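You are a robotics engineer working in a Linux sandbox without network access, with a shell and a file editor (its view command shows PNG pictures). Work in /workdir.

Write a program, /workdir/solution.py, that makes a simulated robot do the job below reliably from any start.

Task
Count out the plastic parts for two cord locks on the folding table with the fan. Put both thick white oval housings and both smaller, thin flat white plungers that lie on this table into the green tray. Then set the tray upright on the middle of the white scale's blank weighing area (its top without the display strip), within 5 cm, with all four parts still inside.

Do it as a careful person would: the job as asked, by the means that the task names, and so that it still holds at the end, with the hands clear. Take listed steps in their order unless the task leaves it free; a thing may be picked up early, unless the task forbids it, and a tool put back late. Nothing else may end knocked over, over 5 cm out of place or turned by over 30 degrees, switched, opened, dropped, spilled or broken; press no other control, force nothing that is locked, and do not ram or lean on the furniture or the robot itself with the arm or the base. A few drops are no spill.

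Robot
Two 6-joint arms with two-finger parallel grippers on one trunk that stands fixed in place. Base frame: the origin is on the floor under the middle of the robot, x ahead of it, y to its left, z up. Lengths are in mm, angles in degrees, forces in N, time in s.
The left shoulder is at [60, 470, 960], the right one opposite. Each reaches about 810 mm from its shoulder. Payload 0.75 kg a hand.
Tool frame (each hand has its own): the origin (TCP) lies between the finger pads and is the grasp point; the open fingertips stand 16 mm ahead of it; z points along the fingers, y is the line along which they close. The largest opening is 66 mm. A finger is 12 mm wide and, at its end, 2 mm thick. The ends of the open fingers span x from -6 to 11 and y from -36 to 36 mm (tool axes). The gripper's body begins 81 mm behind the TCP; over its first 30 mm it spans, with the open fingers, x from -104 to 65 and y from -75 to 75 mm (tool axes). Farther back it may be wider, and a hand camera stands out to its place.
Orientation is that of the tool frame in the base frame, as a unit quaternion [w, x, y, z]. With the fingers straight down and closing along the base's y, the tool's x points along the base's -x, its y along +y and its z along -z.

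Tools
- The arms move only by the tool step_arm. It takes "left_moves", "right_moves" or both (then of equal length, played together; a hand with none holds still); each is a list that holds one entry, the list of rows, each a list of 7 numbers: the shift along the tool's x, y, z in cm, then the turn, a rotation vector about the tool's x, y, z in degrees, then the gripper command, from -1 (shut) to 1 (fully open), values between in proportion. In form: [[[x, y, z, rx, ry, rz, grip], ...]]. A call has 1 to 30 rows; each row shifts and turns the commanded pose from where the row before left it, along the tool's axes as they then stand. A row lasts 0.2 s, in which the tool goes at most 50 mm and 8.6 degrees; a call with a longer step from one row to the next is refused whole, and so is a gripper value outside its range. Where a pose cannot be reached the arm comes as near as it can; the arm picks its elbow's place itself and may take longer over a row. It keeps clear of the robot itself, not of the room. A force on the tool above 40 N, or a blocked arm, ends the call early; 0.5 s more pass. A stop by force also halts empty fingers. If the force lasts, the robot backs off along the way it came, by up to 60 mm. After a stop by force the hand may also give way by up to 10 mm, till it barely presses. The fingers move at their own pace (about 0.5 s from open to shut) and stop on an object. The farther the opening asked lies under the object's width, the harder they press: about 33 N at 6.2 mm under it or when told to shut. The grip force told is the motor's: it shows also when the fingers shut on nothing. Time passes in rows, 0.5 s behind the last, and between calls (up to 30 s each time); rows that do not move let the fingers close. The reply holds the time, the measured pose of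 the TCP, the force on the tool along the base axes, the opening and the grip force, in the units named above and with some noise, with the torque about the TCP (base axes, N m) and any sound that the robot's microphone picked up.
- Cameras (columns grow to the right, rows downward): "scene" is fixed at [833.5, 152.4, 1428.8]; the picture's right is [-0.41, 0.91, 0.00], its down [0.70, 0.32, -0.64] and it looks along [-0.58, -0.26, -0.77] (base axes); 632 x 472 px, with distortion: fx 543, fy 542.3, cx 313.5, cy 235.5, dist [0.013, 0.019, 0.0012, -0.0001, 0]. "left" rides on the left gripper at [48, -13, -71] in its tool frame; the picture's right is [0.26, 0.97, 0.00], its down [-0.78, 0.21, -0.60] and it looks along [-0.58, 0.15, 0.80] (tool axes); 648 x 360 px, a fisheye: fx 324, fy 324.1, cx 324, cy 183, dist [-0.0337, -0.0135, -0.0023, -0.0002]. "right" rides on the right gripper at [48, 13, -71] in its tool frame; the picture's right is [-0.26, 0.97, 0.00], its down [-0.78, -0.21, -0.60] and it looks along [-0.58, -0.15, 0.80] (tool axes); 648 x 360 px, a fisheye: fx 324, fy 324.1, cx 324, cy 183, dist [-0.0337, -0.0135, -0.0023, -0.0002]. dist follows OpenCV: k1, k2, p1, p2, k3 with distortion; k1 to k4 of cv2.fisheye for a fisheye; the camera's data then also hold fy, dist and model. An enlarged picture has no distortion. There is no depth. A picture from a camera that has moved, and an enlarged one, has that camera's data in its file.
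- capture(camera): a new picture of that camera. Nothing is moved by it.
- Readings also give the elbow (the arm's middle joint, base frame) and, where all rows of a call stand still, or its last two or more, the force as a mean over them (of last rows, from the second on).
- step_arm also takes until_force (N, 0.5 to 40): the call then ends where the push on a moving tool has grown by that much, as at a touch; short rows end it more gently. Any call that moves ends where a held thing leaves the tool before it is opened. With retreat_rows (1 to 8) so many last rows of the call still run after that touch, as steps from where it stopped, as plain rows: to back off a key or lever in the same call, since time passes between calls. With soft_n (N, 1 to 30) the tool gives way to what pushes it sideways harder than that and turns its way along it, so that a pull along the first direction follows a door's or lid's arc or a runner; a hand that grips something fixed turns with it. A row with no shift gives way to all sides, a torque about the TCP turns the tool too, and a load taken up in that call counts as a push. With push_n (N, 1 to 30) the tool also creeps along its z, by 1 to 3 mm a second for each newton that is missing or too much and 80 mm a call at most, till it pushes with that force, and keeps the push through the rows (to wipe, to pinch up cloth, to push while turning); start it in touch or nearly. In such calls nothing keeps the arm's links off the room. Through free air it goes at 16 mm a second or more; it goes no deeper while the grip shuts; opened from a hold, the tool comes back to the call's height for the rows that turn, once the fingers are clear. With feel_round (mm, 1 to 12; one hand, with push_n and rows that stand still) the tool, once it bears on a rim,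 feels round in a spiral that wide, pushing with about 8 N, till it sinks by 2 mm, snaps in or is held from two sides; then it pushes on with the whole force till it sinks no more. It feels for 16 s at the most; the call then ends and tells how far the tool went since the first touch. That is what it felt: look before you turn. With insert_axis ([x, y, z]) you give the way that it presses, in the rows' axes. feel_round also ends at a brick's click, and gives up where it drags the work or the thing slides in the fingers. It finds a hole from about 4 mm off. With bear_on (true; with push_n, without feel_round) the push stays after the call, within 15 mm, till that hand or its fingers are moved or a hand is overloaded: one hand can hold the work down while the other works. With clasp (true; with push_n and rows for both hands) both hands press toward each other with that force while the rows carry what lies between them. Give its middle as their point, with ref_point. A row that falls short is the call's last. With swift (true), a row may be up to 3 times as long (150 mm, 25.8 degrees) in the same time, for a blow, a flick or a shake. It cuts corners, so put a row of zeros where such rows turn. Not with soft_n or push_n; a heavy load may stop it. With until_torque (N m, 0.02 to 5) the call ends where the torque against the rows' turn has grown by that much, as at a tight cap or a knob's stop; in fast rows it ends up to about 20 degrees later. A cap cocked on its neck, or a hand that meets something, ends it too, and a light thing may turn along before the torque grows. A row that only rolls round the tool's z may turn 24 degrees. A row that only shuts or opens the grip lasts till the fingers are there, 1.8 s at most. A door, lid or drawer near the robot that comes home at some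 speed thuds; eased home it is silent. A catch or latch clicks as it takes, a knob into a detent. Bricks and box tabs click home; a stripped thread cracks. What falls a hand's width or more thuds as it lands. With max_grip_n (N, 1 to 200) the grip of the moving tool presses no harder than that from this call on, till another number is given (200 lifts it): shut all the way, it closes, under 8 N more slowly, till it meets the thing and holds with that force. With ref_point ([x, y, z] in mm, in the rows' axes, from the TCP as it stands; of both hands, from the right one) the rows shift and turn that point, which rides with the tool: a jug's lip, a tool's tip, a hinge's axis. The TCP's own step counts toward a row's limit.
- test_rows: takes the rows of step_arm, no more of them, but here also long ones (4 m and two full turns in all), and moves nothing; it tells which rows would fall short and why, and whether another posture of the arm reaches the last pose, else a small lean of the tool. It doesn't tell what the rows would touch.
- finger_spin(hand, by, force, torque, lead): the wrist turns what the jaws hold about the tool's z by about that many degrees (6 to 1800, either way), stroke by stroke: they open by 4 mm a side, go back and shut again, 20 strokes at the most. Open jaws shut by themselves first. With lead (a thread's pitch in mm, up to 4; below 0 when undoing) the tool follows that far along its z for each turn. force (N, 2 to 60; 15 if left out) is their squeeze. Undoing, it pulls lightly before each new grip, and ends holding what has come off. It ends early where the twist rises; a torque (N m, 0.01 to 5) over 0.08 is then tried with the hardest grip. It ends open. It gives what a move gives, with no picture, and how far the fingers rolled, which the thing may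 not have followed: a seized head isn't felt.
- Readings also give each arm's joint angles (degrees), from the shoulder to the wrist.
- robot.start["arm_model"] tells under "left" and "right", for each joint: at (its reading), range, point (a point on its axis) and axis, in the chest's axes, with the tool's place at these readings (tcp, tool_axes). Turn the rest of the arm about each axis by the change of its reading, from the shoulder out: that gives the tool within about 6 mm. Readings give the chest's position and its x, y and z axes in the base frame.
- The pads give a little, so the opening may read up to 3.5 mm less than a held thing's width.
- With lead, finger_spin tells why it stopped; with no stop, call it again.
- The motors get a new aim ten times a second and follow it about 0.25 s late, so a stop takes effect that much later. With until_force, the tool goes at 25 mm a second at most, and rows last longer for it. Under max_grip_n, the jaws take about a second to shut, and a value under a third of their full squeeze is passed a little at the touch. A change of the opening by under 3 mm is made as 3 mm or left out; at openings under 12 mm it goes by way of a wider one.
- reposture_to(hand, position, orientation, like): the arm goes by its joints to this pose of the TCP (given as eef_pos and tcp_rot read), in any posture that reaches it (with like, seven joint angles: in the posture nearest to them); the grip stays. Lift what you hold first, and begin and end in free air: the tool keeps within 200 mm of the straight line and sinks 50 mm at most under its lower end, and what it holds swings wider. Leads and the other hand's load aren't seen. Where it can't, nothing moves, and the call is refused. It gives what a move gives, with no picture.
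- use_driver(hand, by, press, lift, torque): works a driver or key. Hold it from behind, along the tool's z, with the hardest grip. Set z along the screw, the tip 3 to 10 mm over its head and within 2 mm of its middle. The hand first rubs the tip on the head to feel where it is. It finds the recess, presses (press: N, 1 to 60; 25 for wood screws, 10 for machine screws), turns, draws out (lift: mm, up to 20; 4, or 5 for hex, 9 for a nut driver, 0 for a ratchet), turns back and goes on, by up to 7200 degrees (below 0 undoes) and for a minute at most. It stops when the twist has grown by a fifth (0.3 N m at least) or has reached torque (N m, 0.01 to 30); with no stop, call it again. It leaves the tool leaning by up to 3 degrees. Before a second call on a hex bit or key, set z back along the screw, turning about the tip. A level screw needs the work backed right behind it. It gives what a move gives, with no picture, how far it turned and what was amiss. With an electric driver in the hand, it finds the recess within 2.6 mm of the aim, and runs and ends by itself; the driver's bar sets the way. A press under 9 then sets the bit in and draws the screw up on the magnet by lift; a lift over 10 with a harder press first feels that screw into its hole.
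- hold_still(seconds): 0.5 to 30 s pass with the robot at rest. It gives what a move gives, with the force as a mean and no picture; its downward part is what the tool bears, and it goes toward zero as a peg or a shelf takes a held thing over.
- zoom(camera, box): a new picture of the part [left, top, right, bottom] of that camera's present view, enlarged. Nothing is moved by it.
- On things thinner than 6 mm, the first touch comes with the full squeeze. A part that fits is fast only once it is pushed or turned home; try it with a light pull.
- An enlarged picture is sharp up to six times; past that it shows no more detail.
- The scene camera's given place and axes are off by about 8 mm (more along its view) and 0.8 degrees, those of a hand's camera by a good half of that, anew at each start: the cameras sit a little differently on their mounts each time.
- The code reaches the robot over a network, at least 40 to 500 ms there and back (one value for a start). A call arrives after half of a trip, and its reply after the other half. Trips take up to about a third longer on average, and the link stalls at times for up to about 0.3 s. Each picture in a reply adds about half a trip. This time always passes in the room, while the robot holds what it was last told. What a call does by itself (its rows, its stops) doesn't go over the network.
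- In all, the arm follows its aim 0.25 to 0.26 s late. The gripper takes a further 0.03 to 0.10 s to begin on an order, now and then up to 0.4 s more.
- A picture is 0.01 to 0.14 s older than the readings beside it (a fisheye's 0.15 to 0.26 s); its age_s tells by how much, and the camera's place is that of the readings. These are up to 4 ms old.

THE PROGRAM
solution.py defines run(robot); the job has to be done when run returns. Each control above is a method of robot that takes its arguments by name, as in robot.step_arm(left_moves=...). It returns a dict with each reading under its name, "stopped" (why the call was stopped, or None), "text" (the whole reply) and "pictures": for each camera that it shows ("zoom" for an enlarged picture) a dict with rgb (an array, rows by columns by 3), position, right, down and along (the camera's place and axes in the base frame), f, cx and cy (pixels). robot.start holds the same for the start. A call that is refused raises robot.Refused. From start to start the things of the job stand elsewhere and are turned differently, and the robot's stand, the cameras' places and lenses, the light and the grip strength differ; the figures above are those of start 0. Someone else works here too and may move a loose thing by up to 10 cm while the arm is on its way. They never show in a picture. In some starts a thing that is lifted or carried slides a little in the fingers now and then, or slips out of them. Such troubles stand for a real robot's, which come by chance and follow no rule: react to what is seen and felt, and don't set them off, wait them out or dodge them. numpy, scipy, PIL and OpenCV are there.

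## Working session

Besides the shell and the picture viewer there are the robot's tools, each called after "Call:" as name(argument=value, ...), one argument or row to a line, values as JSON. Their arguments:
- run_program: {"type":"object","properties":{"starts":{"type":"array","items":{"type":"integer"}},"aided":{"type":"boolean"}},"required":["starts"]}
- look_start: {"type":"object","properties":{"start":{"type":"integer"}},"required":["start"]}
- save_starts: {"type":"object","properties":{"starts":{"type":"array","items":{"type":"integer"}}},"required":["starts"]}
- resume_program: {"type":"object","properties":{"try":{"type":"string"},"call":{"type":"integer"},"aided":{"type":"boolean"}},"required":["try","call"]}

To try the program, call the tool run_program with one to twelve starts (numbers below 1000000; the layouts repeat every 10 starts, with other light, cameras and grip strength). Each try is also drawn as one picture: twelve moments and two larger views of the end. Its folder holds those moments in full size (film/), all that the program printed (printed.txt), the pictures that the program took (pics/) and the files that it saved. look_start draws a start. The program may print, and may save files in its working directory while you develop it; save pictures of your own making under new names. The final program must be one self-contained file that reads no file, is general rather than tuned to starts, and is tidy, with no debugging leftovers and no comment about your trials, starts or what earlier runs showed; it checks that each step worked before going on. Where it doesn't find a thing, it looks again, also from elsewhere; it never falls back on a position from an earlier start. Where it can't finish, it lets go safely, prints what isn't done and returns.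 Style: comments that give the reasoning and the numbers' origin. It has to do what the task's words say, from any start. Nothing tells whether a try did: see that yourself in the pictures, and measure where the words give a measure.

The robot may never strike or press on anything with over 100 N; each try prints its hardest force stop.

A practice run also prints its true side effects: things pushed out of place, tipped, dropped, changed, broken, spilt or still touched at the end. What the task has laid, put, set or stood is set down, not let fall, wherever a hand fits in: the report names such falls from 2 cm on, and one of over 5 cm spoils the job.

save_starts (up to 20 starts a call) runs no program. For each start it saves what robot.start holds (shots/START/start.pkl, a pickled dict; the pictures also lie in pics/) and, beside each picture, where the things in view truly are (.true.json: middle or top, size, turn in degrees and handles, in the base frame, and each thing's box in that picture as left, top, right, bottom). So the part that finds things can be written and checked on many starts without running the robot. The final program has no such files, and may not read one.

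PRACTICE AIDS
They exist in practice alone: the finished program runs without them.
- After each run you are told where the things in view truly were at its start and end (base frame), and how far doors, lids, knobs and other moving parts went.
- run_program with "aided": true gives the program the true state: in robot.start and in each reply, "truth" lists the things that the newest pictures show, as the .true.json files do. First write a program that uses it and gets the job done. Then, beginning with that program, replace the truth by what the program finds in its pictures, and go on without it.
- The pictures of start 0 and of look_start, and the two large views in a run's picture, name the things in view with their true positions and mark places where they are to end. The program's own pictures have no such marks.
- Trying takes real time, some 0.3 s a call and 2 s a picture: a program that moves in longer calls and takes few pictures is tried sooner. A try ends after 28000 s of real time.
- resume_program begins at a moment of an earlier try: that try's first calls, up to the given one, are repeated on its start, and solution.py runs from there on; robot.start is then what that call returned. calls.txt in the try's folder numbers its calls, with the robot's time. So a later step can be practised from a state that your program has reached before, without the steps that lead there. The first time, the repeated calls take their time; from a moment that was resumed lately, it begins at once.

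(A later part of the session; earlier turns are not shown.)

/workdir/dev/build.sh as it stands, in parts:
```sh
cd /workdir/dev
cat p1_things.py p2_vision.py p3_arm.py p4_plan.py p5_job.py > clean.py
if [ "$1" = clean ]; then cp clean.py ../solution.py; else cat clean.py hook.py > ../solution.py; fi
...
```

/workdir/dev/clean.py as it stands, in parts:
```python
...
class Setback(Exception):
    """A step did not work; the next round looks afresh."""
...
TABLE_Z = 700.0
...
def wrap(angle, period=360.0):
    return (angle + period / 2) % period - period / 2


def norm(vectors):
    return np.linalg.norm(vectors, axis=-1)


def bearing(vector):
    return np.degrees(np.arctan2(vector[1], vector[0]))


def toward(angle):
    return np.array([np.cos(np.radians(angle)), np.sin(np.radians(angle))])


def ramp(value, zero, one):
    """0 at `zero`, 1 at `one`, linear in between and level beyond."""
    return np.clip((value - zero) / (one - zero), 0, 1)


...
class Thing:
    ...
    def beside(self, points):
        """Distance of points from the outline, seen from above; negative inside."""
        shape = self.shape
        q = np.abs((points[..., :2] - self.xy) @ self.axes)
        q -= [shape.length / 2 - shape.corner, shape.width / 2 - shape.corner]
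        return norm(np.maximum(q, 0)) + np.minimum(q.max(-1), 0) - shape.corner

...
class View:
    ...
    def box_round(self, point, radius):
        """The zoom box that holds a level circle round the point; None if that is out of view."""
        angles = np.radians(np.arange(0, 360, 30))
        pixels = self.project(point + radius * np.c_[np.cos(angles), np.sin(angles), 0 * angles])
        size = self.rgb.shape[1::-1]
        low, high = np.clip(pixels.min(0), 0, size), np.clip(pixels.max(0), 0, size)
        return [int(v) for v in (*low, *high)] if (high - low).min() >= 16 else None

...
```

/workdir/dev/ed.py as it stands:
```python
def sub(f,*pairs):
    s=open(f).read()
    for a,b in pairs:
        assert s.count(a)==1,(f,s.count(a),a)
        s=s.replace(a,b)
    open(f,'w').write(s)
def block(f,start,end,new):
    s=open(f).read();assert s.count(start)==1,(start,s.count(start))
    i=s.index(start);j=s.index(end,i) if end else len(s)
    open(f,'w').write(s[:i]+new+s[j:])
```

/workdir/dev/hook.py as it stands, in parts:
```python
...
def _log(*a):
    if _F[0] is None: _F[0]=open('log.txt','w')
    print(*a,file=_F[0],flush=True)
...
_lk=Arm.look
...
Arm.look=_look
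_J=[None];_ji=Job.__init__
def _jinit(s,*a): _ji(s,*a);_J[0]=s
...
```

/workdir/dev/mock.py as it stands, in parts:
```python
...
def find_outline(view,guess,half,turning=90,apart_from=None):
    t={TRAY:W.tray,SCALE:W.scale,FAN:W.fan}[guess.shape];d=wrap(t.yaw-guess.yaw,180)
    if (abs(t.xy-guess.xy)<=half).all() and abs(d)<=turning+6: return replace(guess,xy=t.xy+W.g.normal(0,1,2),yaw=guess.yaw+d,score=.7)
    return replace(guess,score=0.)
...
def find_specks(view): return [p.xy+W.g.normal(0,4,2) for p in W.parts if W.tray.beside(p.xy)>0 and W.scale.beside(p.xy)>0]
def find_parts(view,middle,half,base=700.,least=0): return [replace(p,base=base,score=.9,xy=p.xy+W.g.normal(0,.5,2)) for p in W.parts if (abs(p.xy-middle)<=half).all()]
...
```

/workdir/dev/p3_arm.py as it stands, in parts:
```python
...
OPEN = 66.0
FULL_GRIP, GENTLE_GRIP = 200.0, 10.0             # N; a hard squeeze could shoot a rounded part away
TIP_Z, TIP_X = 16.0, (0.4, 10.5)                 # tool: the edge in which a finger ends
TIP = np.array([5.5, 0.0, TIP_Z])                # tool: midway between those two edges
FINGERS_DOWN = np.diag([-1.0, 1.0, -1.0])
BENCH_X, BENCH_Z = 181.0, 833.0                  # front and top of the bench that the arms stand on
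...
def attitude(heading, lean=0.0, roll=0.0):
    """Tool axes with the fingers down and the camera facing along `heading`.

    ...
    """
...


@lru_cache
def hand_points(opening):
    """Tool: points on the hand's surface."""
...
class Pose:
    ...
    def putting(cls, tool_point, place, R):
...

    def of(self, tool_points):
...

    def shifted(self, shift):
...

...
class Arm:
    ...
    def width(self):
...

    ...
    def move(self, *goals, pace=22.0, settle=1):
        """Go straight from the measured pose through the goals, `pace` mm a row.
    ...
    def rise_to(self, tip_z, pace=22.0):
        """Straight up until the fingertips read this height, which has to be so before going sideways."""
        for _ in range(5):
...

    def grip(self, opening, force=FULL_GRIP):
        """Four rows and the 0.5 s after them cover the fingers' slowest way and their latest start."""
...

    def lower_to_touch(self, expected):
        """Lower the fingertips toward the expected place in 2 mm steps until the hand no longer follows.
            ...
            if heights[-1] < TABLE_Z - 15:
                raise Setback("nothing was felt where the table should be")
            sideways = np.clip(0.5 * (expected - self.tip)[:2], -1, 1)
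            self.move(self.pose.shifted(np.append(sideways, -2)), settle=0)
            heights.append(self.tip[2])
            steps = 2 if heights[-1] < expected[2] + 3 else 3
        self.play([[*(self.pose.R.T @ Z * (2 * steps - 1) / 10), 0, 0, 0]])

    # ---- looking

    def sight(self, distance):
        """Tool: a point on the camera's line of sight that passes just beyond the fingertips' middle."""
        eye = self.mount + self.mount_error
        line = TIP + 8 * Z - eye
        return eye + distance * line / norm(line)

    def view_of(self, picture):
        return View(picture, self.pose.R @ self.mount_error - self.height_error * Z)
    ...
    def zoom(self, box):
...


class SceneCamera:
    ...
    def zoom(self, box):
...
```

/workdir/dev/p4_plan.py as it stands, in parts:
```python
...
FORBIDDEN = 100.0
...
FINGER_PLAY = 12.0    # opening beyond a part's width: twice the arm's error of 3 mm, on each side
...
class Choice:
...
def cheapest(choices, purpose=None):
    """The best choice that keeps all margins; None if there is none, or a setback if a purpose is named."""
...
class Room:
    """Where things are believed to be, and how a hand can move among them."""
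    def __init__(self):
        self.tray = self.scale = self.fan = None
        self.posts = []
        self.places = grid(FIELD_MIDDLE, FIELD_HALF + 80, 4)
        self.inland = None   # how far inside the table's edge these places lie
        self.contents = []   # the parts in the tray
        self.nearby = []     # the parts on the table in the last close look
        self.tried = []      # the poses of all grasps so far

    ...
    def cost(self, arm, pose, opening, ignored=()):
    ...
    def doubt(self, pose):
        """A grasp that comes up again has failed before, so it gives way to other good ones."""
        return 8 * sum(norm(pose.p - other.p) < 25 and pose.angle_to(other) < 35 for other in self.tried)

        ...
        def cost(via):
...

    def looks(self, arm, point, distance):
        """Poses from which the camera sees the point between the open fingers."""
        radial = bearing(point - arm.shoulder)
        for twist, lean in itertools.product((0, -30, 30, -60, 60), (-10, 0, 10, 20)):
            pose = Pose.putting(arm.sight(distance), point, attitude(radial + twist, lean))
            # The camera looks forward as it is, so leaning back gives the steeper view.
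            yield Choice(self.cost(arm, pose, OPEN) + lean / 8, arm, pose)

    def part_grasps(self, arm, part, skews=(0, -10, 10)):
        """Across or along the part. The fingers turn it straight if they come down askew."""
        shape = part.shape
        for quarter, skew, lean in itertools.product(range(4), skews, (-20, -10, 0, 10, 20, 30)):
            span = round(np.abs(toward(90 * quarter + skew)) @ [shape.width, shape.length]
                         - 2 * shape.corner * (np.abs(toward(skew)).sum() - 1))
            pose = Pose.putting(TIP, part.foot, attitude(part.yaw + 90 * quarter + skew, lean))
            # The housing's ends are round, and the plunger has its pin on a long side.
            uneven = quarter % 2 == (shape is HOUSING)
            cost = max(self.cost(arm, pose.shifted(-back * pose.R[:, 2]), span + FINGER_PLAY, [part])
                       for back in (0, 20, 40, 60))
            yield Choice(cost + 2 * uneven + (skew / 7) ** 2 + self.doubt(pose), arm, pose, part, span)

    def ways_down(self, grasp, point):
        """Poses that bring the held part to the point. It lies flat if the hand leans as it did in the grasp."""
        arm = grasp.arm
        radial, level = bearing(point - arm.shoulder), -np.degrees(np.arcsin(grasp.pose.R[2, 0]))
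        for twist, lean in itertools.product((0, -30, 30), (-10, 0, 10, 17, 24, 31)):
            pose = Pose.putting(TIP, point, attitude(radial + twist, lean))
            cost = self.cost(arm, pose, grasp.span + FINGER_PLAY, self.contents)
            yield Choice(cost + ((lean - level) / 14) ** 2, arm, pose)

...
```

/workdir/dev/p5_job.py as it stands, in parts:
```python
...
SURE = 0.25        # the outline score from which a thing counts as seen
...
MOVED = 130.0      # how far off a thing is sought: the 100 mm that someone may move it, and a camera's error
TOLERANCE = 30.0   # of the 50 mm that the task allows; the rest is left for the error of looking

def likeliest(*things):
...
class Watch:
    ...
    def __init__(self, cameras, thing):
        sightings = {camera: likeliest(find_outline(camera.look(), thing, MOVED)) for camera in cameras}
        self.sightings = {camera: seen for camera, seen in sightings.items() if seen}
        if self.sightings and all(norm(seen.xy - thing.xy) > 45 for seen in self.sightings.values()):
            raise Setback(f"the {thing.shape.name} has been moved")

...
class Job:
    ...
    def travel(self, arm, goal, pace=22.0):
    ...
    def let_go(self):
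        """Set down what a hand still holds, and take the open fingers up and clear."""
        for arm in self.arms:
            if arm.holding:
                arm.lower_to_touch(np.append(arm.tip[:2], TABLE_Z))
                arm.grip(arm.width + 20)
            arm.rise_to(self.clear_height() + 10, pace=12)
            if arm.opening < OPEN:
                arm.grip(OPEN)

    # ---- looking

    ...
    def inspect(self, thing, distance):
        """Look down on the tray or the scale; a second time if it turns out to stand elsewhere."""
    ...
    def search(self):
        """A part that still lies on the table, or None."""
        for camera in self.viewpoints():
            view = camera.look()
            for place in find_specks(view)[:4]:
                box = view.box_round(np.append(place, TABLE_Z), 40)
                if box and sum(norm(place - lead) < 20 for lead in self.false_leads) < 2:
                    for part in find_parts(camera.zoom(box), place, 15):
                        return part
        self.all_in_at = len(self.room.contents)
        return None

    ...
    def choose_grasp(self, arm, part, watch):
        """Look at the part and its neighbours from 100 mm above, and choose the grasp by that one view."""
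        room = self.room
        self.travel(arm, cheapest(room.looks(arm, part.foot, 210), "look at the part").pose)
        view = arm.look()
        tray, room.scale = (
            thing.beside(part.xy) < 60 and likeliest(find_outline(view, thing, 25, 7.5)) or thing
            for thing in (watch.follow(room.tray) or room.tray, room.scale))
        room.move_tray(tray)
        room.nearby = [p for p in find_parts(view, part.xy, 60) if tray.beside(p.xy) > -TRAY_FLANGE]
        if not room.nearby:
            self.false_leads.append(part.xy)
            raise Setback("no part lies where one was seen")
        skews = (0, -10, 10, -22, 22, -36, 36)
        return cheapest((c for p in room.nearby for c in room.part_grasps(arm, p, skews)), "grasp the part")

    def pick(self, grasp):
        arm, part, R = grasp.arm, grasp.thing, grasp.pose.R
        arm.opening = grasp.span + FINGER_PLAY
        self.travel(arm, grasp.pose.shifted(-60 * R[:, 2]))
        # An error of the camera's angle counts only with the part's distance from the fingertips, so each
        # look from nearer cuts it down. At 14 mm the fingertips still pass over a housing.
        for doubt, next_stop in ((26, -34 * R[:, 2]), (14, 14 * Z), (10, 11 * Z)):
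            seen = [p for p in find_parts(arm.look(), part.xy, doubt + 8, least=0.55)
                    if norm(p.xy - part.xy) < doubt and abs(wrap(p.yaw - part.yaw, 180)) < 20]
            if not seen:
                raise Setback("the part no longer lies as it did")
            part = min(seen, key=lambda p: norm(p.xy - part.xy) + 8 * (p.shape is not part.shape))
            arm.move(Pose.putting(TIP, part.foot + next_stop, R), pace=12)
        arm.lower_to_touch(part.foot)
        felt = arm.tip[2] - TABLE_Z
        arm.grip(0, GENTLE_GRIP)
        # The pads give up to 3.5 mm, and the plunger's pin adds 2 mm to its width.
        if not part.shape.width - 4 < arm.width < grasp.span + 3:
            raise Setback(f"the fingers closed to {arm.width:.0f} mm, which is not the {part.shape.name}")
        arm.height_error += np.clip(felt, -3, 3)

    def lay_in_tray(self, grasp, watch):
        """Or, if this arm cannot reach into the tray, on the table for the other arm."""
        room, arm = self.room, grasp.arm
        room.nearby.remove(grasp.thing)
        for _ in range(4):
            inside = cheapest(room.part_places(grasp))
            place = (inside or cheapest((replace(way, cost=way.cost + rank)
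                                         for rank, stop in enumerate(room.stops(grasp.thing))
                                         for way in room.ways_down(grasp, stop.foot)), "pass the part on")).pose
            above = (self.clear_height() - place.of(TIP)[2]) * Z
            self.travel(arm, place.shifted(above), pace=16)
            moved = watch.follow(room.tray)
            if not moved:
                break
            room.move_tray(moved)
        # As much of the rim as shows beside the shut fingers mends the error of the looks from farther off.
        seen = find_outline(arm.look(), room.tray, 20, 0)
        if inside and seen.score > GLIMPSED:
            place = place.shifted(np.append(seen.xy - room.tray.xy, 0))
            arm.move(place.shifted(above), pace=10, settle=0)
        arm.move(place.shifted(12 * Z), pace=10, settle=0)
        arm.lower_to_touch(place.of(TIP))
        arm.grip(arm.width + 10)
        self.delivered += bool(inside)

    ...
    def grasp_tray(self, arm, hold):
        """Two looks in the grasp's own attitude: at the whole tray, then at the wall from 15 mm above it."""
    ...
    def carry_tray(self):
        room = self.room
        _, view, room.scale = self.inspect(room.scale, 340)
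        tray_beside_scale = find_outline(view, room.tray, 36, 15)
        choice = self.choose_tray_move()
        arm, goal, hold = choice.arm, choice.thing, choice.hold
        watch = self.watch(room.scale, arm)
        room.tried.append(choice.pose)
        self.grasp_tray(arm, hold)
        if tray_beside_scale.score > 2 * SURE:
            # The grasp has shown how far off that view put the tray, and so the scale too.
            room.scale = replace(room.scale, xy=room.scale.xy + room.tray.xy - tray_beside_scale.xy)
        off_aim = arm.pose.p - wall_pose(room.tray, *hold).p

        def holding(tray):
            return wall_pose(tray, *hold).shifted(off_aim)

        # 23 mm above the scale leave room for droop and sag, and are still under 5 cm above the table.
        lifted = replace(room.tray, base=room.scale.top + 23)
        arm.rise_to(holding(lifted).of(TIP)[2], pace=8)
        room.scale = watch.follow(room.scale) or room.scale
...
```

```bash
cd /workdir/dev; cat > e2.py <<'E'
from ed import *
block('p5_job.py','    def pick(self, grasp):','    def lay_in_tray','''    def pick(self, grasp):
        arm, part, R = grasp.arm, grasp.thing, grasp.pose.R
        # Leaning, a finger stands on one corner, and the patch that meets a flat part lies toward that corner.
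        pinch = TIP - 6 * R[2, 0] * X

        def look_again(doubt):
            seen = [p for p in find_parts(arm.look(), part.xy, doubt + 8, least=0.55)
                    if norm(p.xy - part.xy) < doubt and abs(wrap(p.yaw - part.yaw, 180)) < 20]
            if not seen:
                raise Setback("the part no longer lies as it did")
            return replace(part, xy=min(seen, key=lambda p: norm(p.xy - part.xy) + 8 * (p.shape is not part.shape)).xy)

        arm.opening = grasp.span + FINGER_PLAY
        self.travel(arm, grasp.pose.shifted(-60 * R[:, 2]))
        # An error of the camera's angle counts only with the part's distance from the fingertips, so each
        # look from nearer cuts it down. At 14 mm the fingertips still pass over a housing.
        for doubt, next_stop in ((26, -34 * R[:, 2]), (14, 14 * Z)):
            part = look_again(doubt)
            arm.move(Pose.putting(pinch, part.foot + next_stop, R), pace=12)
        for tries_left in (2, 1, 0):
            part = look_again(16)
            aim = Pose.putting(pinch, part.foot, R)
            arm.move(aim.shifted(11 * Z), pace=8, settle=0)
            arm.lower_to_touch(aim.of(TIP))
            # The camera looks slantwise, so a table that is felt higher or lower has misplaced the part.
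            misplaced = abs(arm.feel_table()) * np.tan(np.radians(SLANT + lean_of(R)))
            if misplaced < 2 or not tries_left:
                break
            arm.rise_to(TABLE_Z + 12, pace=8)
            arm.move(aim.shifted(14 * Z))
        arm.grip(0, GENTLE_GRIP)
        # The pads give up to 3.5 mm, and the plunger's pin adds 2 mm to its width.
        if not part.shape.width - 4 < arm.width < grasp.span + 3:
            raise Setback(f"the fingers closed to {arm.width:.0f} mm, which is not the {part.shape.name}")

''')
sub('p3_arm.py',
('''    # ---- looking
''','''    def feel_table(self):
        """With the fingers on the table: mend the height readings, and tell by how much."""
        felt = min(self.pose.of(np.array([x, 0, TIP_Z]))[2] for x in TIP_X) - TABLE_Z
        self.height_error += felt
        return felt

    # ---- looking
'''),
('''@lru_cache
def hand''','''def lean_of(R):
    return -np.degrees(np.arcsin(R[2, 0]))


@lru_cache
def hand'''),
('''FINGERS_DOWN =''','''SLANT = 26.0                                     # the camera sees that point at this angle to the fingers
FINGERS_DOWN ='''))
sub('p4_plan.py',("-np.degrees(np.arcsin(grasp.pose.R[2, 0]))","lean_of(grasp.pose.R)"),
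('''        """A grasp that comes up again has failed before''','''        """A grasp or look that comes up again has failed before'''),
("# the poses of all grasps so far","# the poses of all grasps so far, and of looks that showed no part"))
block('p4_plan.py','    def looks(self','    def part_grasps','''    def looks(self, arm, point, distance):
        """Poses from which the camera sees the point between the open fingers, and past tray and scale."""
        radial = bearing(point - arm.shoulder)
        screens = [thing for thing in (self.tray, self.scale) if thing.beside(point) > -20]
        for twist, lean in itertools.product((0, -30, 30, -60, 60, -90, 90), (-10, 0, 10, 20)):
            pose = Pose.putting(arm.sight(distance), point, attitude(radial + twist, lean))
            line = pose.of(np.linspace(arm.sight(distance - 20), arm.sight(distance - 70), 6))
            hidden = sum(ramp(np.maximum(t.beside(line), line[:, 2] - t.top).min(), 20, -20) for t in screens)
            # The camera looks forward as it is, so leaning back gives the steeper view.
            yield Choice(self.cost(arm, pose, OPEN) + lean / 8 + 40 * hidden + self.doubt(pose), arm, pose)

''')
sub('p5_job.py',
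('''        self.travel(arm, cheapest(room.looks(arm, part.foot, 210), "look at the part").pose)
''','''        self.false_leads.append(part.xy)   # until the part is seen there
        self.travel(arm, cheapest(room.looks(arm, part.foot, 210), "look at the part").pose)
'''),
('''            self.false_leads.append(part.xy)
            raise Setback("no part lies where one was seen")
''','''            room.tried.append(arm.pose)
            raise Setback("no part lies where one was seen")
        self.false_leads.pop()
'''),
('''            for place in find_specks(view)[:4]:
                box = view.box_round(np.append(place, TABLE_Z), 40)
                if box and sum(norm(place - lead) < 20 for lead in self.false_leads) < 2:
                    for part in find_parts(camera.zoom(box), place, 15):
                        return part
        self.all_in_at = len(self.room.contents)
''','''            places = [place for place in find_specks(view)
                      if min(norm(place - arm.shoulder[:2]) for arm in self.arms) < REACH
                      and sum(norm(place - lead) < 20 for lead in self.false_leads) < 2]
            for place in places[:4]:
                box = view.box_round(np.append(place, TABLE_Z), 40)
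                for part in find_parts(camera.zoom(box), place, 15) if box else []:
                    return part
        self.all_in_at = len(self.room.contents)
        self.false_leads = []
'''),
('''TOLERANCE = 30.0''','''REACH = 720.0      # along the table from under a shoulder: the stretched arm, the leaning hand, a camera's error
TOLERANCE = 30.0'''),
('''        sightings = {camera: likeliest(find_outline(camera.look(), thing, MOVED)) for camera in cameras}
        self.sightings = {camera: seen for camera, seen in sightings.items() if seen}
        if self.sightings and all(norm(seen.xy - thing.xy) > 45 for seen in self.sightings.values()):
''','''        sightings = {camera: find_outline(camera.look(), thing, MOVED) for camera in cameras}
        # Two cameras place a thing up to 50 mm apart. Farther off, a faint sighting is of something else.
        self.sightings = {camera: seen for camera, seen in sightings.items()
                          if seen.score > SURE and norm(seen.xy - thing.xy) < 55}
        if not self.sightings and max(seen.score for seen in sightings.values()) > 2 * SURE:
'''),
('''            if arm.opening < OPEN:
                arm.grip(OPEN)
''','''            if arm.opening < OPEN:
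                arm.grip(OPEN)
                arm.height_error /= 2   # about half of what was felt belongs to that posture alone
'''),
('''        _, view, room.scale = self.inspect(room.scale, 340)
        tray_beside_scale = find_outline(view, room.tray, 36, 15)
''','''        *_, room.scale = self.inspect(room.scale, 340)
'''),
('''        self.grasp_tray(arm, hold)
        if tray_beside_scale.score > 2 * SURE:
            # The grasp has shown how far off that view put the tray, and so the scale too.
            room.scale = replace(room.scale, xy=room.scale.xy + room.tray.xy - tray_beside_scale.xy)
''','''        if goal.base > TABLE_Z:
            # The arm's error goes with its attitude, so the scale is placed in the one that will carry the tray.
            look = Pose.putting(arm.sight(260), room.scale.foot, choice.pose.R)
            if room.cost(arm, look, OPEN) < FORBIDDEN:
                self.travel(arm, look)
                room.scale = likeliest(find_outline(arm.look(), room.scale, 42, 0)) or room.scale
        self.grasp_tray(arm, hold)
'''))
sub('hook.py',("_J=[None];","""_ft_=Arm.feel_table
def _feel(s):
    f=_ft_(s);R=s.pose.R;pin=s.pose.of(TIP-6*R[2,0]*X)
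    if FORCE is not None:
        ps=[p for p in find_parts(_lk(s),pin[:2],14,least=.45)]
        h=bearing(-R[:,0]);_log('   FELT %.1f lean %.0f'%(f,lean_of(R)),[(p.shape.name,round(p.score,2),np.array([(p.xy-pin[:2])@toward(h),(p.xy-pin[:2])@toward(h+90)])) for p in ps],'pic',_N[1])
    else: _log('   FELT %.1f'%f)
    return f
Arm.feel_table=_feel
FORCE=[30,30,-20,20,30,10]
if FORCE:
    _pg=Room.part_grasps
    def _pgr(s,*a):
        for c in _pg(s,*a): yield replace(c,cost=c.cost+(12 if abs(lean_of(c.pose.R)-FORCE[len(s.tried)%len(FORCE)])>3 else 0))
    Room.part_grasps=_pgr
_J=[None];"""))
E
python3 e2.py && sh build.sh && python3 mock.py 0 10 0 hook
```

```text
10 of 10 {'fan': 34, 'beaker': 36, 'bottle': 99, 'bench': 16, 'hand': 80}
```

Call:
run_program(
  starts=[5,8,9,13,15,16],
  aided=true,
)

```text
start 5: the program ran to its end; ended at 466 s after 323 calls; force stops 0; side effects: none; picture: runs/011_start5/film.png
truly, at the start (base frame, mm): cord lock housing middle [301.0, 93.0, 704.0], turned 81.0 degrees; pass tray top [464.0, -31.0, 704.0], turned 86.0 degrees; cord lock plunger middle [358.0, -184.0, 702.0], turned -86.0 degrees; cord lock housing middle [453.0, -153.0, 704.0], turned -128.0 degrees; cord lock plunger middle [387.0, -53.0, 702.0], turned 59.0 degrees; green parts tray middle [464.0, -31.0, 717.0], turned 86.0 degrees; kitchen scale pan top [488.0, 190.0, 718.0], turned -90.0 degrees; beaker of tea middle [400.0, -450.0, 753.0], turned -90.0 degrees; desk fan vanes middle [696.0, -206.0, 965.0], turned to -0.0 degrees (shut 0.0, open 180.0); desk fan middle [689.0, -165.0, 899.0], turned 10.0 degrees; kitchen scale tare button middle [384.0, 135.0, 719.0], slid to -0.0 (shut 0.0, open 2.0); desk fan speed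 dial middle [701.0, -234.0, 747.0], turned to 0.0 degrees (shut 0.0, open 120.0); folding table middle [549.0, -201.0, 350.0], turned -84.0 degrees; kitchen scale middle [470.0, 190.0, 709.0], turned -90.0 degrees; spray bottle middle [410.0, -600.0, 835.0], turned -84.0 degrees; dish cloth middle [671.0, -491.0, 701.0], its own corners [[505.0, -344.0, 701.0], [524.0, -646.0, 702.0], [827.0, -633.0, 701.0], [809.0, -331.0, 703.0]], 100% lying open
truly, at the end (base frame, mm): cord lock housing middle [496.0, 221.0, 726.0], turned 45.0 degrees; pass tray top [478.0, 180.0, 722.0], turned 89.0 degrees; cord lock plunger middle [464.0, 151.0, 724.0], turned -132.0 degrees; cord lock housing middle [509.0, 164.0, 726.0], turned -165.0 degrees; cord lock plunger middle [487.0, 181.0, 724.0], turned 139.0 degrees; green parts tray middle [478.0, 180.0, 735.0], turned 89.0 degrees; kitchen scale pan top [488.0, 190.0, 718.0], turned -90.0 degrees; beaker of tea middle [400.0, -450.0, 753.0], turned -90.0 degrees; kitchen scale tare button middle [384.0, 135.0, 719.0], slid to -0.0 (shut 0.0, open 2.0); kitchen scale middle [470.0, 190.0, 709.0], turned -90.0 degrees; desk fan vanes middle [696.0, -206.0, 965.0], turned to 0.0 degrees (shut 0.0, open 180.0)
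truly, parts that move: desk fan vanes turns from 0 (shut) to 180 (open) degrees: -0 at the start, -0 to -0 on the way, 0 at the end; kitchen scale tare button slides from 0 (shut) to 2 (open) mm: -0 at the start, -0 to -0 on the way, -0 at the end; desk fan speed dial turns from 0 (shut) to 120 (open) degrees: 0 at the start, 0 to 0 on the way, 0 at the end; spray bottle trigger turns from 0 (shut) to 20 (open) degrees: -0 at the start, -0 to -0 on the way, -0 at the end
Done: the tray stands on the scale with the four parts in it.
calls 323 pics 100 sim 466 real 789 cpu 94

start 8: the program ran to its end; ended at 470 s after 317 calls; force stops 0; side effects: none; picture: runs/011_start8/film.png
truly, at the start (base frame, mm): cord lock housing middle [437.0, 114.0, 704.0], turned -158.0 degrees; pass tray top [478.0, -2.0, 704.0], turned -90.0 degrees; cord lock plunger middle [404.0, -185.0, 702.0], turned 65.0 degrees; cord lock housing middle [476.0, -195.0, 704.0], turned 137.0 degrees; cord lock plunger middle [368.0, -30.0, 702.0], turned -102.0 degrees; green parts tray middle [478.0, -2.0, 717.0], turned -90.0 degrees; kitchen scale pan top [538.0, 240.0, 718.0], turned -90.0 degrees; kitchen scale tare button middle [434.0, 185.0, 719.0], slid to -0.0 (shut 0.0, open 2.0); beaker of tea middle [450.0, -400.0, 753.0], turned -90.0 degrees; spray bottle trigger middle [456.0, -514.0, 925.0], turned to -0.0 degrees (shut 0.0, open 20.0); kitchen scale middle [520.0, 240.0, 709.0], turned -90.0 degrees; desk fan vanes middle [746.0, -156.0, 965.0], turned to -0.0 degrees (shut 0.0, open 180.0); spray bottle middle [460.0, -550.0, 835.0], turned -84.0 degrees; desk fan middle [739.0, -115.0, 899.0], turned 10.0 degrees; folding table middle [600.0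, -151.0, 350.0], turned -84.0 degrees; desk fan speed dial middle [751.0, -184.0, 747.0], turned to 0.0 degrees (shut 0.0, open 120.0)
truly, at the end (base frame, mm): cord lock housing middle [538.0, 231.0, 726.0], turned 103.0 degrees; pass tray top [537.0, 230.0, 722.0], turned -88.0 degrees; cord lock plunger middle [556.0, 205.0, 724.0], turned 139.0 degrees; cord lock housing middle [526.0, 198.0, 726.0], turned 33.0 degrees; cord lock plunger middle [553.0, 262.0, 724.0], turned -47.0 degrees; green parts tray middle [537.0, 230.0, 735.0], turned -88.0 degrees; kitchen scale pan top [538.0, 240.0, 718.0], turned -90.0 degrees; spray bottle trigger middle [456.0, -514.0, 925.0], turned to -0.0 degrees (shut 0.0, open 20.0); beaker of tea middle [450.0, -400.0, 753.0], turned -90.0 degrees; kitchen scale tare button middle [434.0, 185.0, 719.0], slid to -0.0 (shut 0.0, open 2.0); kitchen scale middle [520.0, 240.0, 709.0], turned -90.0 degrees; spray bottle middle [460.0, -550.0, 835.0], turned -84.0 degrees
truly, parts that move: kitchen scale tare button slides from 0 (shut) to 2 (open) mm: -0 at the start, -0 to -0 on the way, -0 at the end; spray bottle trigger turns from 0 (shut) to 20 (open) degrees: -0 at the start, -0 to -0 on the way, -0 at the end; desk fan vanes turns from 0 (shut) to 180 (open) degrees: -0 at the start, -0 to -0 on the way, 0 at the end; desk fan speed dial turns from 0 (shut) to 120 (open) degrees: 0 at the start, 0 to 0 on the way, 0 at the end
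Done: the tray stands on the scale with the four parts in it.
calls 317 pics 88 sim 470 real 821 cpu 106

start 9: the program ran to its end; ended at 386 s after 270 calls; force stops 0; side effects: none; picture: runs/011_start9/film.png
truly, at the start (base frame, mm): cord lock housing middle [292.0, 128.0, 704.0], turned 44.0 degrees; pass tray top [432.0, 34.0, 704.0], turned 69.0 degrees; cord lock plunger middle [387.0, -109.0, 702.0], turned 104.0 degrees; cord lock housing middle [509.0, -177.0, 704.0], turned -32.0 degrees; cord lock plunger middle [393.0, 161.0, 702.0], turned -42.0 degrees; green parts tray middle [432.0, 34.0, 717.0], turned 69.0 degrees; kitchen scale pan top [488.0, 290.0, 718.0], turned -90.0 degrees; kitchen scale tare button middle [384.0, 235.0, 719.0], slid to -0.0 (shut 0.0, open 2.0); beaker of tea middle [400.0, -350.0, 753.0], turned -90.0 degrees; kitchen scale middle [470.0, 290.0, 709.0], turned -90.0 degrees; spray bottle trigger middle [406.0, -464.0, 925.0], turned to -0.0 degrees (shut 0.0, open 20.0); desk fan vanes middle [696.0, -106.0, 965.0], turned to -0.0 degrees (shut 0.0, open 180.0); desk fan middle [689.0, -65.0, 899.0], turned 10.0 degrees; desk fan speed dial middle [701.0, -134.0, 747.0], turned to 0.0 degrees (shut 0.0, open 120.0); folding table middle [550.0, -101.0, 350.0], turned -84.0 degrees; spray bottle middle [410.0, -500.0, 835.0], turned -84.0 degrees
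truly, at the end (base frame, mm): cord lock housing middle [523.0, 261.0, 726.0], turned 129.0 degrees; pass tray top [499.0, 288.0, 722.0], turned 67.0 degrees; cord lock plunger middle [476.0, 259.0, 724.0], turned 55.0 degrees; cord lock housing middle [502.0, 293.0, 726.0], turned 88.0 degrees; cord lock plunger middle [520.0, 295.0, 724.0], turned -15.0 degrees; green parts tray middle [499.0, 288.0, 735.0], turned 67.0 degrees; kitchen scale pan top [488.0, 290.0, 718.0], turned -90.0 degrees; spray bottle trigger middle [406.0, -464.0, 925.0], turned to -0.0 degrees (shut 0.0, open 20.0); beaker of tea middle [400.0, -350.0, 753.0], turned -90.0 degrees; kitchen scale tare button middle [384.0, 235.0, 719.0], slid to -0.0 (shut 0.0, open 2.0); spray bottle middle [410.0, -500.0, 835.0], turned -84.0 degrees; kitchen scale middle [470.0, 290.0, 709.0], turned -90.0 degrees
truly, parts that move: kitchen scale tare button slides from 0 (shut) to 2 (open) mm: -0 at the start, -0 to -0 on the way, -0 at the end; spray bottle trigger turns from 0 (shut) to 20 (open) degrees: -0 at the start, -0 to -0 on the way, -0 at the end; desk fan vanes turns from 0 (shut) to 180 (open) degrees: -0 at the start, -0 to -0 on the way, 0 at the end; desk fan speed dial turns from 0 (shut) to 120 (open) degrees: 0 at the start, 0 to 0 on the way, 0 at the end
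Done: the tray stands on the scale with the four parts in it.
calls 270 pics 77 sim 386 real 689 cpu 86

start 13: the program ran to its end; ended at 708 s after 506 calls; force stops 0; side effects: none; picture: runs/011_start13/film.png
truly, at the start (base frame, mm): cord lock housing middle [325.0, 29.0, 704.0], turned -1.0 degrees; pass tray top [442.0, 2.0, 704.0], turned 179.0 degrees; cord lock plunger middle [387.0, -212.0, 702.0], turned 133.0 degrees; cord lock housing middle [383.0, -131.0, 704.0], turned 106.0 degrees; cord lock plunger middle [325.0, 12.0, 702.0], turned -179.0 degrees; green parts tray middle [442.0, 2.0, 717.0], turned 179.0 degrees; kitchen scale pan top [488.0, 190.0, 718.0], turned -90.0 degrees; kitchen scale tare button middle [384.0, 135.0, 719.0], slid to -0.0 (shut 0.0, open 2.0); kitchen scale middle [470.0, 190.0, 709.0], turned -90.0 degrees; desk fan vanes middle [696.0, -206.0, 965.0], turned to -0.0 degrees (shut 0.0, open 180.0); beaker of tea middle [400.0, -450.0, 753.0], turned -90.0 degrees; desk fan middle [689.0, -165.0, 899.0], turned 10.0 degrees; spray bottle trigger middle [406.0, -564.0, 925.0], turned to -0.0 degrees (shut 0.0, open 20.0); folding table middle [549.0, -201.0, 350.0], turned -84.0 degrees; desk fan speed dial middle [701.0, -234.0, 747.0], turned to 0.0 degrees (shut 0.0, open 120.0); spray bottle middle [410.0, -600.0, 835.0], turned -84.0 degrees
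truly, at the end (base frame, mm): cord lock housing middle [542.0, 162.0, 726.0], turned 41.0 degrees; pass tray top [497.0, 182.0, 722.0], turned -179.0 degrees; cord lock plunger middle [486.0, 170.0, 724.0], turned 95.0 degrees; cord lock housing middle [496.0, 188.0, 726.0], turned 85.0 degrees; cord lock plunger middle [531.0, 203.0, 724.0], turned 143.0 degrees; green parts tray middle [497.0, 182.0, 735.0], turned -179.0 degrees; kitchen scale pan top [488.0, 190.0, 718.0], turned -90.0 degrees; beaker of tea middle [400.0, -450.0, 753.0], turned -90.0 degrees; kitchen scale tare button middle [384.0, 135.0, 719.0], slid to -0.0 (shut 0.0, open 2.0); spray bottle trigger middle [406.0, -564.0, 925.0], turned to -0.0 degrees (shut 0.0, open 20.0); kitchen scale middle [470.0, 190.0, 709.0], turned -90.0 degrees; spray bottle middle [410.0, -600.0, 835.0], turned -84.0 degrees; desk fan vanes middle [696.0, -206.0, 965.0], turned to 0.0 degrees (shut 0.0, open 180.0); folding table middle [549.0, -201.0, 350.0], turned -84.0 degrees
truly, parts that move: kitchen scale tare button slides from 0 (shut) to 2 (open) mm: -0 at the start, -0 to -0 on the way, -0 at the end; desk fan vanes turns from 0 (shut) to 180 (open) degrees: -0 at the start, -0 to -0 on the way, 0 at the end; spray bottle trigger turns from 0 (shut) to 20 (open) degrees: -0 at the start, -0 to -0 on the way, -0 at the end; desk fan speed dial turns from 0 (shut) to 120 (open) degrees: 0 at the start, 0 to 0 on the way, 0 at the end
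Setback: the right hand did not get where it was sent
Setback: stopped in row 1 (right hand): the held thing left the tool; the commanded pose is now the measured one
Setback: no part lies where one was seen
Setback: no part lies where one was seen
Done: the tray stands on the scale with the four parts in it.
calls 506 pics 235 sim 708 real 1141 cpu 161

start 15: the program ran to its end; ended at 491 s after 377 calls; force stops 0; side effects: none; picture: runs/011_start15/film.png
truly, at the start (base frame, mm): cord lock housing middle [301.0, 93.0, 704.0], turned 81.0 degrees; pass tray top [464.0, -31.0, 704.0], turned 86.0 degrees; cord lock plunger middle [358.0, -184.0, 702.0], turned -86.0 degrees; cord lock housing middle [453.0, -153.0, 704.0], turned -128.0 degrees; cord lock plunger middle [387.0, -53.0, 702.0], turned 59.0 degrees; green parts tray middle [464.0, -31.0, 717.0], turned 86.0 degrees; kitchen scale pan top [488.0, 190.0, 718.0], turned -90.0 degrees; desk fan vanes middle [696.0, -206.0, 965.0], turned to -0.0 degrees (shut 0.0, open 180.0); beaker of tea middle [400.0, -450.0, 753.0], turned -90.0 degrees; kitchen scale tare button middle [384.0, 135.0, 719.0], slid to -0.0 (shut 0.0, open 2.0); desk fan middle [689.0, -165.0, 899.0], turned 10.0 degrees; spray bottle trigger middle [406.0, -564.0, 925.0], turned to -0.0 degrees (shut 0.0, open 20.0); desk fan speed dial middle [701.0, -234.0, 747.0], turned to 0.0 degrees (shut 0.0, open 120.0); kitchen scale middle [470.0, 190.0, 709.0], turned -90.0 degrees; folding table middle [549.0, -201.0, 350.0], turned -84.0 degrees; spray bottle middle [410.0, -600.0, 835.0], turned -84.0 degrees
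truly, at the end (base frame, mm): cord lock housing middle [494.0, 200.0, 726.0], turned 81.0 degrees; pass tray top [473.0, 182.0, 722.0], turned 84.0 degrees; cord lock plunger middle [441.0, 220.0, 724.0], turned -97.0 degrees; cord lock housing middle [470.0, 191.0, 726.0], turned -163.0 degrees; cord lock plunger middle [492.0, 159.0, 724.0], turned 97.0 degrees; green parts tray middle [473.0, 182.0, 735.0], turned 84.0 degrees; kitchen scale pan top [488.0, 190.0, 718.0], turned -90.0 degrees; beaker of tea middle [400.0, -450.0, 753.0], turned -90.0 degrees; kitchen scale tare button middle [384.0, 135.0, 719.0], slid to -0.0 (shut 0.0, open 2.0); spray bottle trigger middle [406.0, -564.0, 925.0], turned to -0.0 degrees (shut 0.0, open 20.0); kitchen scale middle [470.0, 190.0, 709.0], turned -90.0 degrees; spray bottle middle [410.0, -600.0, 835.0], turned -84.0 degrees; desk fan vanes middle [696.0, -206.0, 965.0], turned to 0.0 degrees (shut 0.0, open 180.0)
truly, parts that move: desk fan vanes turns from 0 (shut) to 180 (open) degrees: -0 at the start, -0 to -0 on the way, 0 at the end; kitchen scale tare button slides from 0 (shut) to 2 (open) mm: -0 at the start, -0 to -0 on the way, -0 at the end; spray bottle trigger turns from 0 (shut) to 20 (open) degrees: -0 at the start, -0 to -0 on the way, -0 at the end; desk fan speed dial turns from 0 (shut) to 120 (open) degrees: 0 at the start, 0 to 0 on the way, 0 at the end
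Setback: stopped in row 1 (right hand): the held thing left the tool; the commanded pose is now the measured one
Done: the tray stands on the scale with the four parts in it.
calls 377 pics 150 sim 491 real 871 cpu 107

start 16: the program ran to its end; ended at 580 s after 407 calls; force stops 0; side effects: cord lock plunger was let fall 4 cm into its place; picture: runs/011_start16/film.png
truly, at the start (base frame, mm): cord lock housing middle [391.0, 27.0, 704.0], turned 169.0 degrees; pass tray top [500.0, -29.0, 704.0], turned -105.0 degrees; cord lock plunger middle [434.0, -169.0, 702.0], turned -17.0 degrees; cord lock housing middle [392.0, -279.0, 704.0], turned 36.0 degrees; cord lock plunger middle [383.0, -59.0, 702.0], turned 16.0 degrees; green parts tray middle [500.0, -29.0, 717.0], turned -105.0 degrees; kitchen scale pan top [538.0, 190.0, 718.0], turned -90.0 degrees; beaker of tea middle [450.0, -450.0, 753.0], turned -90.0 degrees; desk fan vanes middle [746.0, -206.0, 965.0], turned to -0.0 degrees (shut 0.0, open 180.0); kitchen scale tare button middle [434.0, 135.0, 719.0], slid to -0.0 (shut 0.0, open 2.0); spray bottle trigger middle [456.0, -564.0, 925.0], turned to -0.0 degrees (shut 0.0, open 20.0); desk fan middle [739.0, -165.0, 899.0], turned 10.0 degrees; kitchen scale middle [520.0, 190.0, 709.0], turned -90.0 degrees; desk fan speed dial middle [751.0, -234.0, 747.0], turned to 0.0 degrees (shut 0.0, open 120.0); folding table middle [600.0, -201.0, 350.0], turned -84.0 degrees; spray bottle middle [460.0, -600.0, 835.0], turned -84.0 degrees
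truly, at the end (base frame, mm): cord lock housing middle [563.0, 175.0, 726.0], turned 126.0 degrees; pass tray top [551.0, 188.0, 722.0], turned -101.0 degrees; cord lock plunger middle [582.0, 209.0, 724.0], turned -104.0 degrees; cord lock housing middle [536.0, 152.0, 726.0], turned 67.0 degrees; cord lock plunger middle [555.0, 225.0, 724.0], turned -12.0 degrees; green parts tray middle [551.0, 188.0, 735.0], turned -101.0 degrees; kitchen scale pan top [538.0, 190.0, 718.0], turned -90.0 degrees; beaker of tea middle [450.0, -450.0, 753.0], turned -90.0 degrees; kitchen scale tare button middle [434.0, 135.0, 719.0], slid to -0.0 (shut 0.0, open 2.0); spray bottle trigger middle [456.0, -564.0, 925.0], turned to -0.0 degrees (shut 0.0, open 20.0); kitchen scale middle [520.0, 190.0, 709.0], turned -90.0 degrees; spray bottle middle [460.0, -600.0, 835.0], turned -84.0 degrees
truly, parts that move: desk fan vanes turns from 0 (shut) to 180 (open) degrees: -0 at the start, -0 to -0 on the way, 0 at the end; kitchen scale tare button slides from 0 (shut) to 2 (open) mm: -0 at the start, -0 to -0 on the way, -0 at the end; spray bottle trigger turns from 0 (shut) to 20 (open) degrees: -0 at the start, -0 to -0 on the way, -0 at the end; desk fan speed dial turns from 0 (shut) to 120 (open) degrees: 0 at the start, 0 to 0 on the way, 0 at the end
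Setback: the right hand did not get where it was sent
Setback: stopped in row 11 (right hand): the held thing left the tool; the commanded pose is now the measured one
Done: the tray stands on the scale with the four parts in it.
calls 407 pics 150 sim 580 real 975 cpu 114
```

```bash
cd /workdir; for s in 5 8 9 13 15 16; do grep -A1 'FELT' runs/011_start$s/log.txt | grep 'FELT\|grip' | sed 's/array//; s/ P(.*//; s/pic.*//' | tr -d '\n' | sed 's/  */ /g; s/\(grip [a-z]* 0 -> [0-9.]*\)/\1\n/g'; done; for s in 13 15 16; do echo == $s; grep -B7 -A1 'SETBACK' runs/011_start$s/log.txt | grep -v 'next_step\|STOP' | cut -c1-175; done
```

```text
 FELT 1.9 lean 30 [('plunger', 0.79, ([-4.1, -1.9]))] FELT -0.4 lean 31 [('plunger', 0.78, ([-1.9, -2.2]))] grip right 0 -> 17.0
 FELT -2.6 lean 30 [('housing', 0.73, ([0.5, 1.5]))] FELT -0.3 lean 31 [('housing', 0.76, ([-3.4, 2.1]))] grip right 0 -> 14.8
 FELT 1.1 lean -20 [('plunger', 0.93, ([0.1, 1. ]))] grip right 0 -> 12.9
 FELT 0.2 lean 21 [('housing', 0.82, ([-3.1, 2.7]))] grip right 0 -> 14.8
 FELT -1.5 lean 30 [('housing', 0.83, ([2.4, 1.7]))] FELT -0.0 lean 30 [('housing', 0.81, ([-0.8, 2. ]))] grip left 0 -> 14.7
 FELT 0.5 lean 30 [('plunger', 0.86, ([-2.5, -1.8]))] grip right 0 -> 17.2
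 FELT 2.3 lean -21 [('housing', 0.91, ([1.1, 3.2]))] grip right 0 -> 14.9
 FELT 0.5 lean 20 [('plunger', 0.86, ([-1.6, 0.2]))] grip right 0 -> 17.2
 FELT -0.7 lean 30 [('housing', 0.82, ([ 0.1, -1.4]))] grip left 0 -> 14.8
 FELT -2.7 lean 30 [('housing', 0.78, ([ 1.5, -4.5]))] FELT -0.2 lean 31 [('housing', 0.79, ([-0.9, -1.3]))] grip right 0 -> 14.8
 FELT 0.3 lean -20 [('plunger', 0.92, ([-1.2, 2.6]))] grip right 0 -> 12.9
 FELT 1.1 lean 20 [('plunger', 0.9, ([-5. , -0.7]))] grip left 0 -> 12.9
 FELT 1.7 lean 30 [('housing', 0.84, ([-3.4, 2.9]))] FELT -0.1 lean 31 [('housing', 0.84, ([-1.1, 1.8]))] grip right 0 -> 14.8
 FELT 1.7 lean -20 [('plunger', 0.9, ([0.5, 2.9]))] grip right 0 -> 13.0
 FELT -3.1 lean 20 [('housing', 0.79, ([ 2.6, -0.8]))] FELT -0.0 lean 21 [('housing', 0.8, ([-2.8, -2.2])), ('plunger', 0.59, array([13.6, -1.5]))] grip left 0 -> 23.0
 FELT 1.3 lean 31 [('plunger', 0.85, ([-3. , 0.9]))] grip right 0 -> 17.3
 FELT -0.4 lean 30 [('housing', 0.79, ([-1.2, 1.4]))] grip right 0 -> 15.0
 FELT 1.7 lean 31 [('plunger', 0.84, ([-2. , -0.5]))] FELT 0.2 lean 30 [('plunger', 0.82, ([-1.9, -2.8]))] grip right 0 -> 17.2
 FELT -0.9 lean -20 [('plunger', 0.91, ([-0.5, 0.1]))] grip right 0 -> 11.2
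 FELT 0.1 lean 21 [('housing', 0.89, ([-2., 1.]))] grip right 0 -> 15.0
 FELT -2.0 lean 31 [('housing', 0.82, ([0.3, 1.5]))] FELT 0.1 lean 31 [('housing', 0.82, ([-2.7, 1.7]))] grip right 0 -> 23.4
 FELT 0.2 lean -18 [('housing', 0.93, ([-2.8, 0.2]))] grip right 0 -> 15.0
 FELT 0.5 lean 20 [('plunger', 0.84, ([-0.8, 0.8]))] grip right 0 -> 12.9
 FELT -3.3 lean 31 [('plunger', 0.87, ([2.2, 1.6]))] FELT 0.4 lean 30 [('plunger', 0.88, ([-1.9, 1.6]))] grip right 0 -> 17.1
== 13
   find_outline pic31 -> tray(431,2 y-2 b0 s0.90 err[-4  2])
   follow -> None
   find_parts pic30 -> [plunger(383,-215 y311 b0 s0.94 err[-4 -3])]
   cheapest -> C(2.8 right P([ 383.3 -214.7  700. ] h41 t30) 18  st317)
>> pick  C(2.8 right P([ 383.3 -214.7  700. ] h41 t30) 18  st317) call 87 t=120
   move right P([ 360.6 -234.4  752. ] h41 t30) err [-1.8  2.9  9.3] F [4.4 0.9 4.7] via P([ 357.4 -220.6  784.7] h40 t10)
   find_parts pic32 -> [plunger(385,-218 y309 b0 s0.92 err[-2 -6])]
!! SETBACK the right hand did not get where it was sent
--
   follow -> None
   HELD tip [416.  -20.1 744.1] true part [416.0, -15.0, 744.0] tilt 32 foot 738.0 true tray [435.0, 1.0, 717.0] => tray in arm frame [435.   -4.1] believed [435.5   2.5]
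   find_outline pic46 -> tray(437,-4 y-4 b0 s0.32 err[ 2 -4])
   move right P([417.3 -24.  748. ] h82 t10) err [-2.5 -0.9 -6. ] F [19.5 22.4 -7.8] 
   move right P([417.3 -24.  715. ] h82 t10) err [2.4 1.4 8.7] F [4.3 5.2 5.2] 
   TRUTH moved green parts tray [435.0, 1.0, 717.0] -> [442.0, -1.0, 717.0] 178.0 tilt 0 foot 700.0
!! SETBACK stopped in row 1 (right hand): the held thing left the tool; the commanded pose is now the measured one
   touch right [723.7, 721.3, 719.5, 718.1, 715.0, 711.1, 712.1, 710.3, 709.1] xyerr [-1.1 -0.5] z 704.8 F [ 1.1  1.1 -0.4]
--
   cheapest -> C(23.9 left P([529.2 156.9 795.5] h-32 t10)   st534)
   move left P([529.2 156.9 795.5] h-32 t10) err [-1.   1.  -9.2] F [-17.3  12.2   2.1] via P([396.9 223.5 864.4] h-54 t14)
   find_outline pic124 -> tray(434,7 y0 b0 s0.37 err[-5  3])
   find_outline pic125 -> tray(446,4 y-2 b0 s0.47 err[7 0])
   follow -> None
   find_outline pic123 -> scale(476,196 y-3 b0 s0.42 err[6 6])
   find_parts pic123 -> []
!! SETBACK no part lies where one was seen
--
   cheapest -> C(26.0 left P([547.6 182.4 795.5] h-62 t10)   st541)
   move left P([547.6 182.4 795.5] h-62 t10) err [-0.4  3.8 -9.4] F [-19.2   9.7   2.3] via P([406.2 235.6 864.5] h-69 t15)
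   find_outline pic173 -> tray(436,6 y0 b0 s0.34 err[-4  2])
   find_outline pic174 -> tray(444,4 y-3 b0 s0.44 err[6 0])
   follow -> None
   find_outline pic172 -> scale(473,202 y-3 b0 s0.40 err[ 3 12])
   find_parts pic172 -> []
!! SETBACK no part lies where one was seen
== 15
   follow -> None
   HELD tip [471.7 -50.2 751.1] true part [477.0, -57.0, 751.0] tilt 35 foot 744.0 true tray [467.0, -41.0, 717.0] => tray in arm frame [461.7 -34.2] believed [480.5 -35. ]
   find_outline pic57 -> tray(470,-38 y-92 b0 s0.33 err[3 3])
   move right P([461.5 -55.8 748. ] h45 t17) err [-1.3 -2.6 -7. ] F [16.7 16.2 -8.2] 
   move right P([461.5 -55.8 715. ] h45 t17) err [0.4 1.1 6.4] F [ -9.3 -10.3   6.3] 
   TRUTH moved green parts tray [469.0, -41.0, 717.0] -> [466.0, -38.0, 717.0] 85.0 tilt 0 foot 700.0
!! SETBACK stopped in row 1 (right hand): the held thing left the tool; the commanded pose is now the measured one
   touch right [721.4, 721.9, 719.4, 716.6, 714.4, 712.0, 711.5, 711.4, 710.6, 709.5] xyerr [ 0.2 -0.6] z 705.4 F [5.7 6.5 0.8]
== 16
   find_outline pic31 -> tray(496,-46 y76 b0 s0.69 err[ -2 -12])
   follow -> None
   find_parts pic30 -> [housing(394,-280 y39 b0 s0.94 err[ 2 -1])]
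   cheapest -> C(5.3 right P([ 394.3 -280.   700. ] h39 t30) 16  st292)
>> pick  C(5.3 right P([ 394.3 -280.   700. ] h39 t30) 16  st292) call 89 t=125
   move right P([ 371.  -298.8  752. ] h39 t30) err [-1.3  3.1 12.2] F [1.4 0.2 2.4] via P([ 369.7 -289.1  780.4] h34 t11)
   find_parts pic32 -> [housing(387,-277 y39 b0 s0.93 err[-5  2])]
!! SETBACK the right hand did not get where it was sent
--
   FELT 0.5 lean 20 [('plunger', 0.84, array([-0.8,  0.8]))] pic 58
   grip right 0 -> 12.9 P([379.8 -50.6 701.7] h19 t20)
>> lay_in_tray  C(3.6 right P([384.2 -56.9 700. ] h19 t20) 12  st472)  call 174 t=244
   cheapest -> C(27.4 right P([522.8   0.1 703. ] h45 t31)   st557)
   move right P([379.8 -50.6 748. ] h19 t20) err [-0.6 -0.  -6.4] F [ 8.3 12.8 -9.2] 
   move right P([379.2 -50.6 748. ] h19 t20) err [ 0.1 -0.1  0.5] F [ 8.8 13.5 -9.6] 
!! SETBACK stopped in row 11 (right hand): the held thing left the tool; the commanded pose is now the measured one
```

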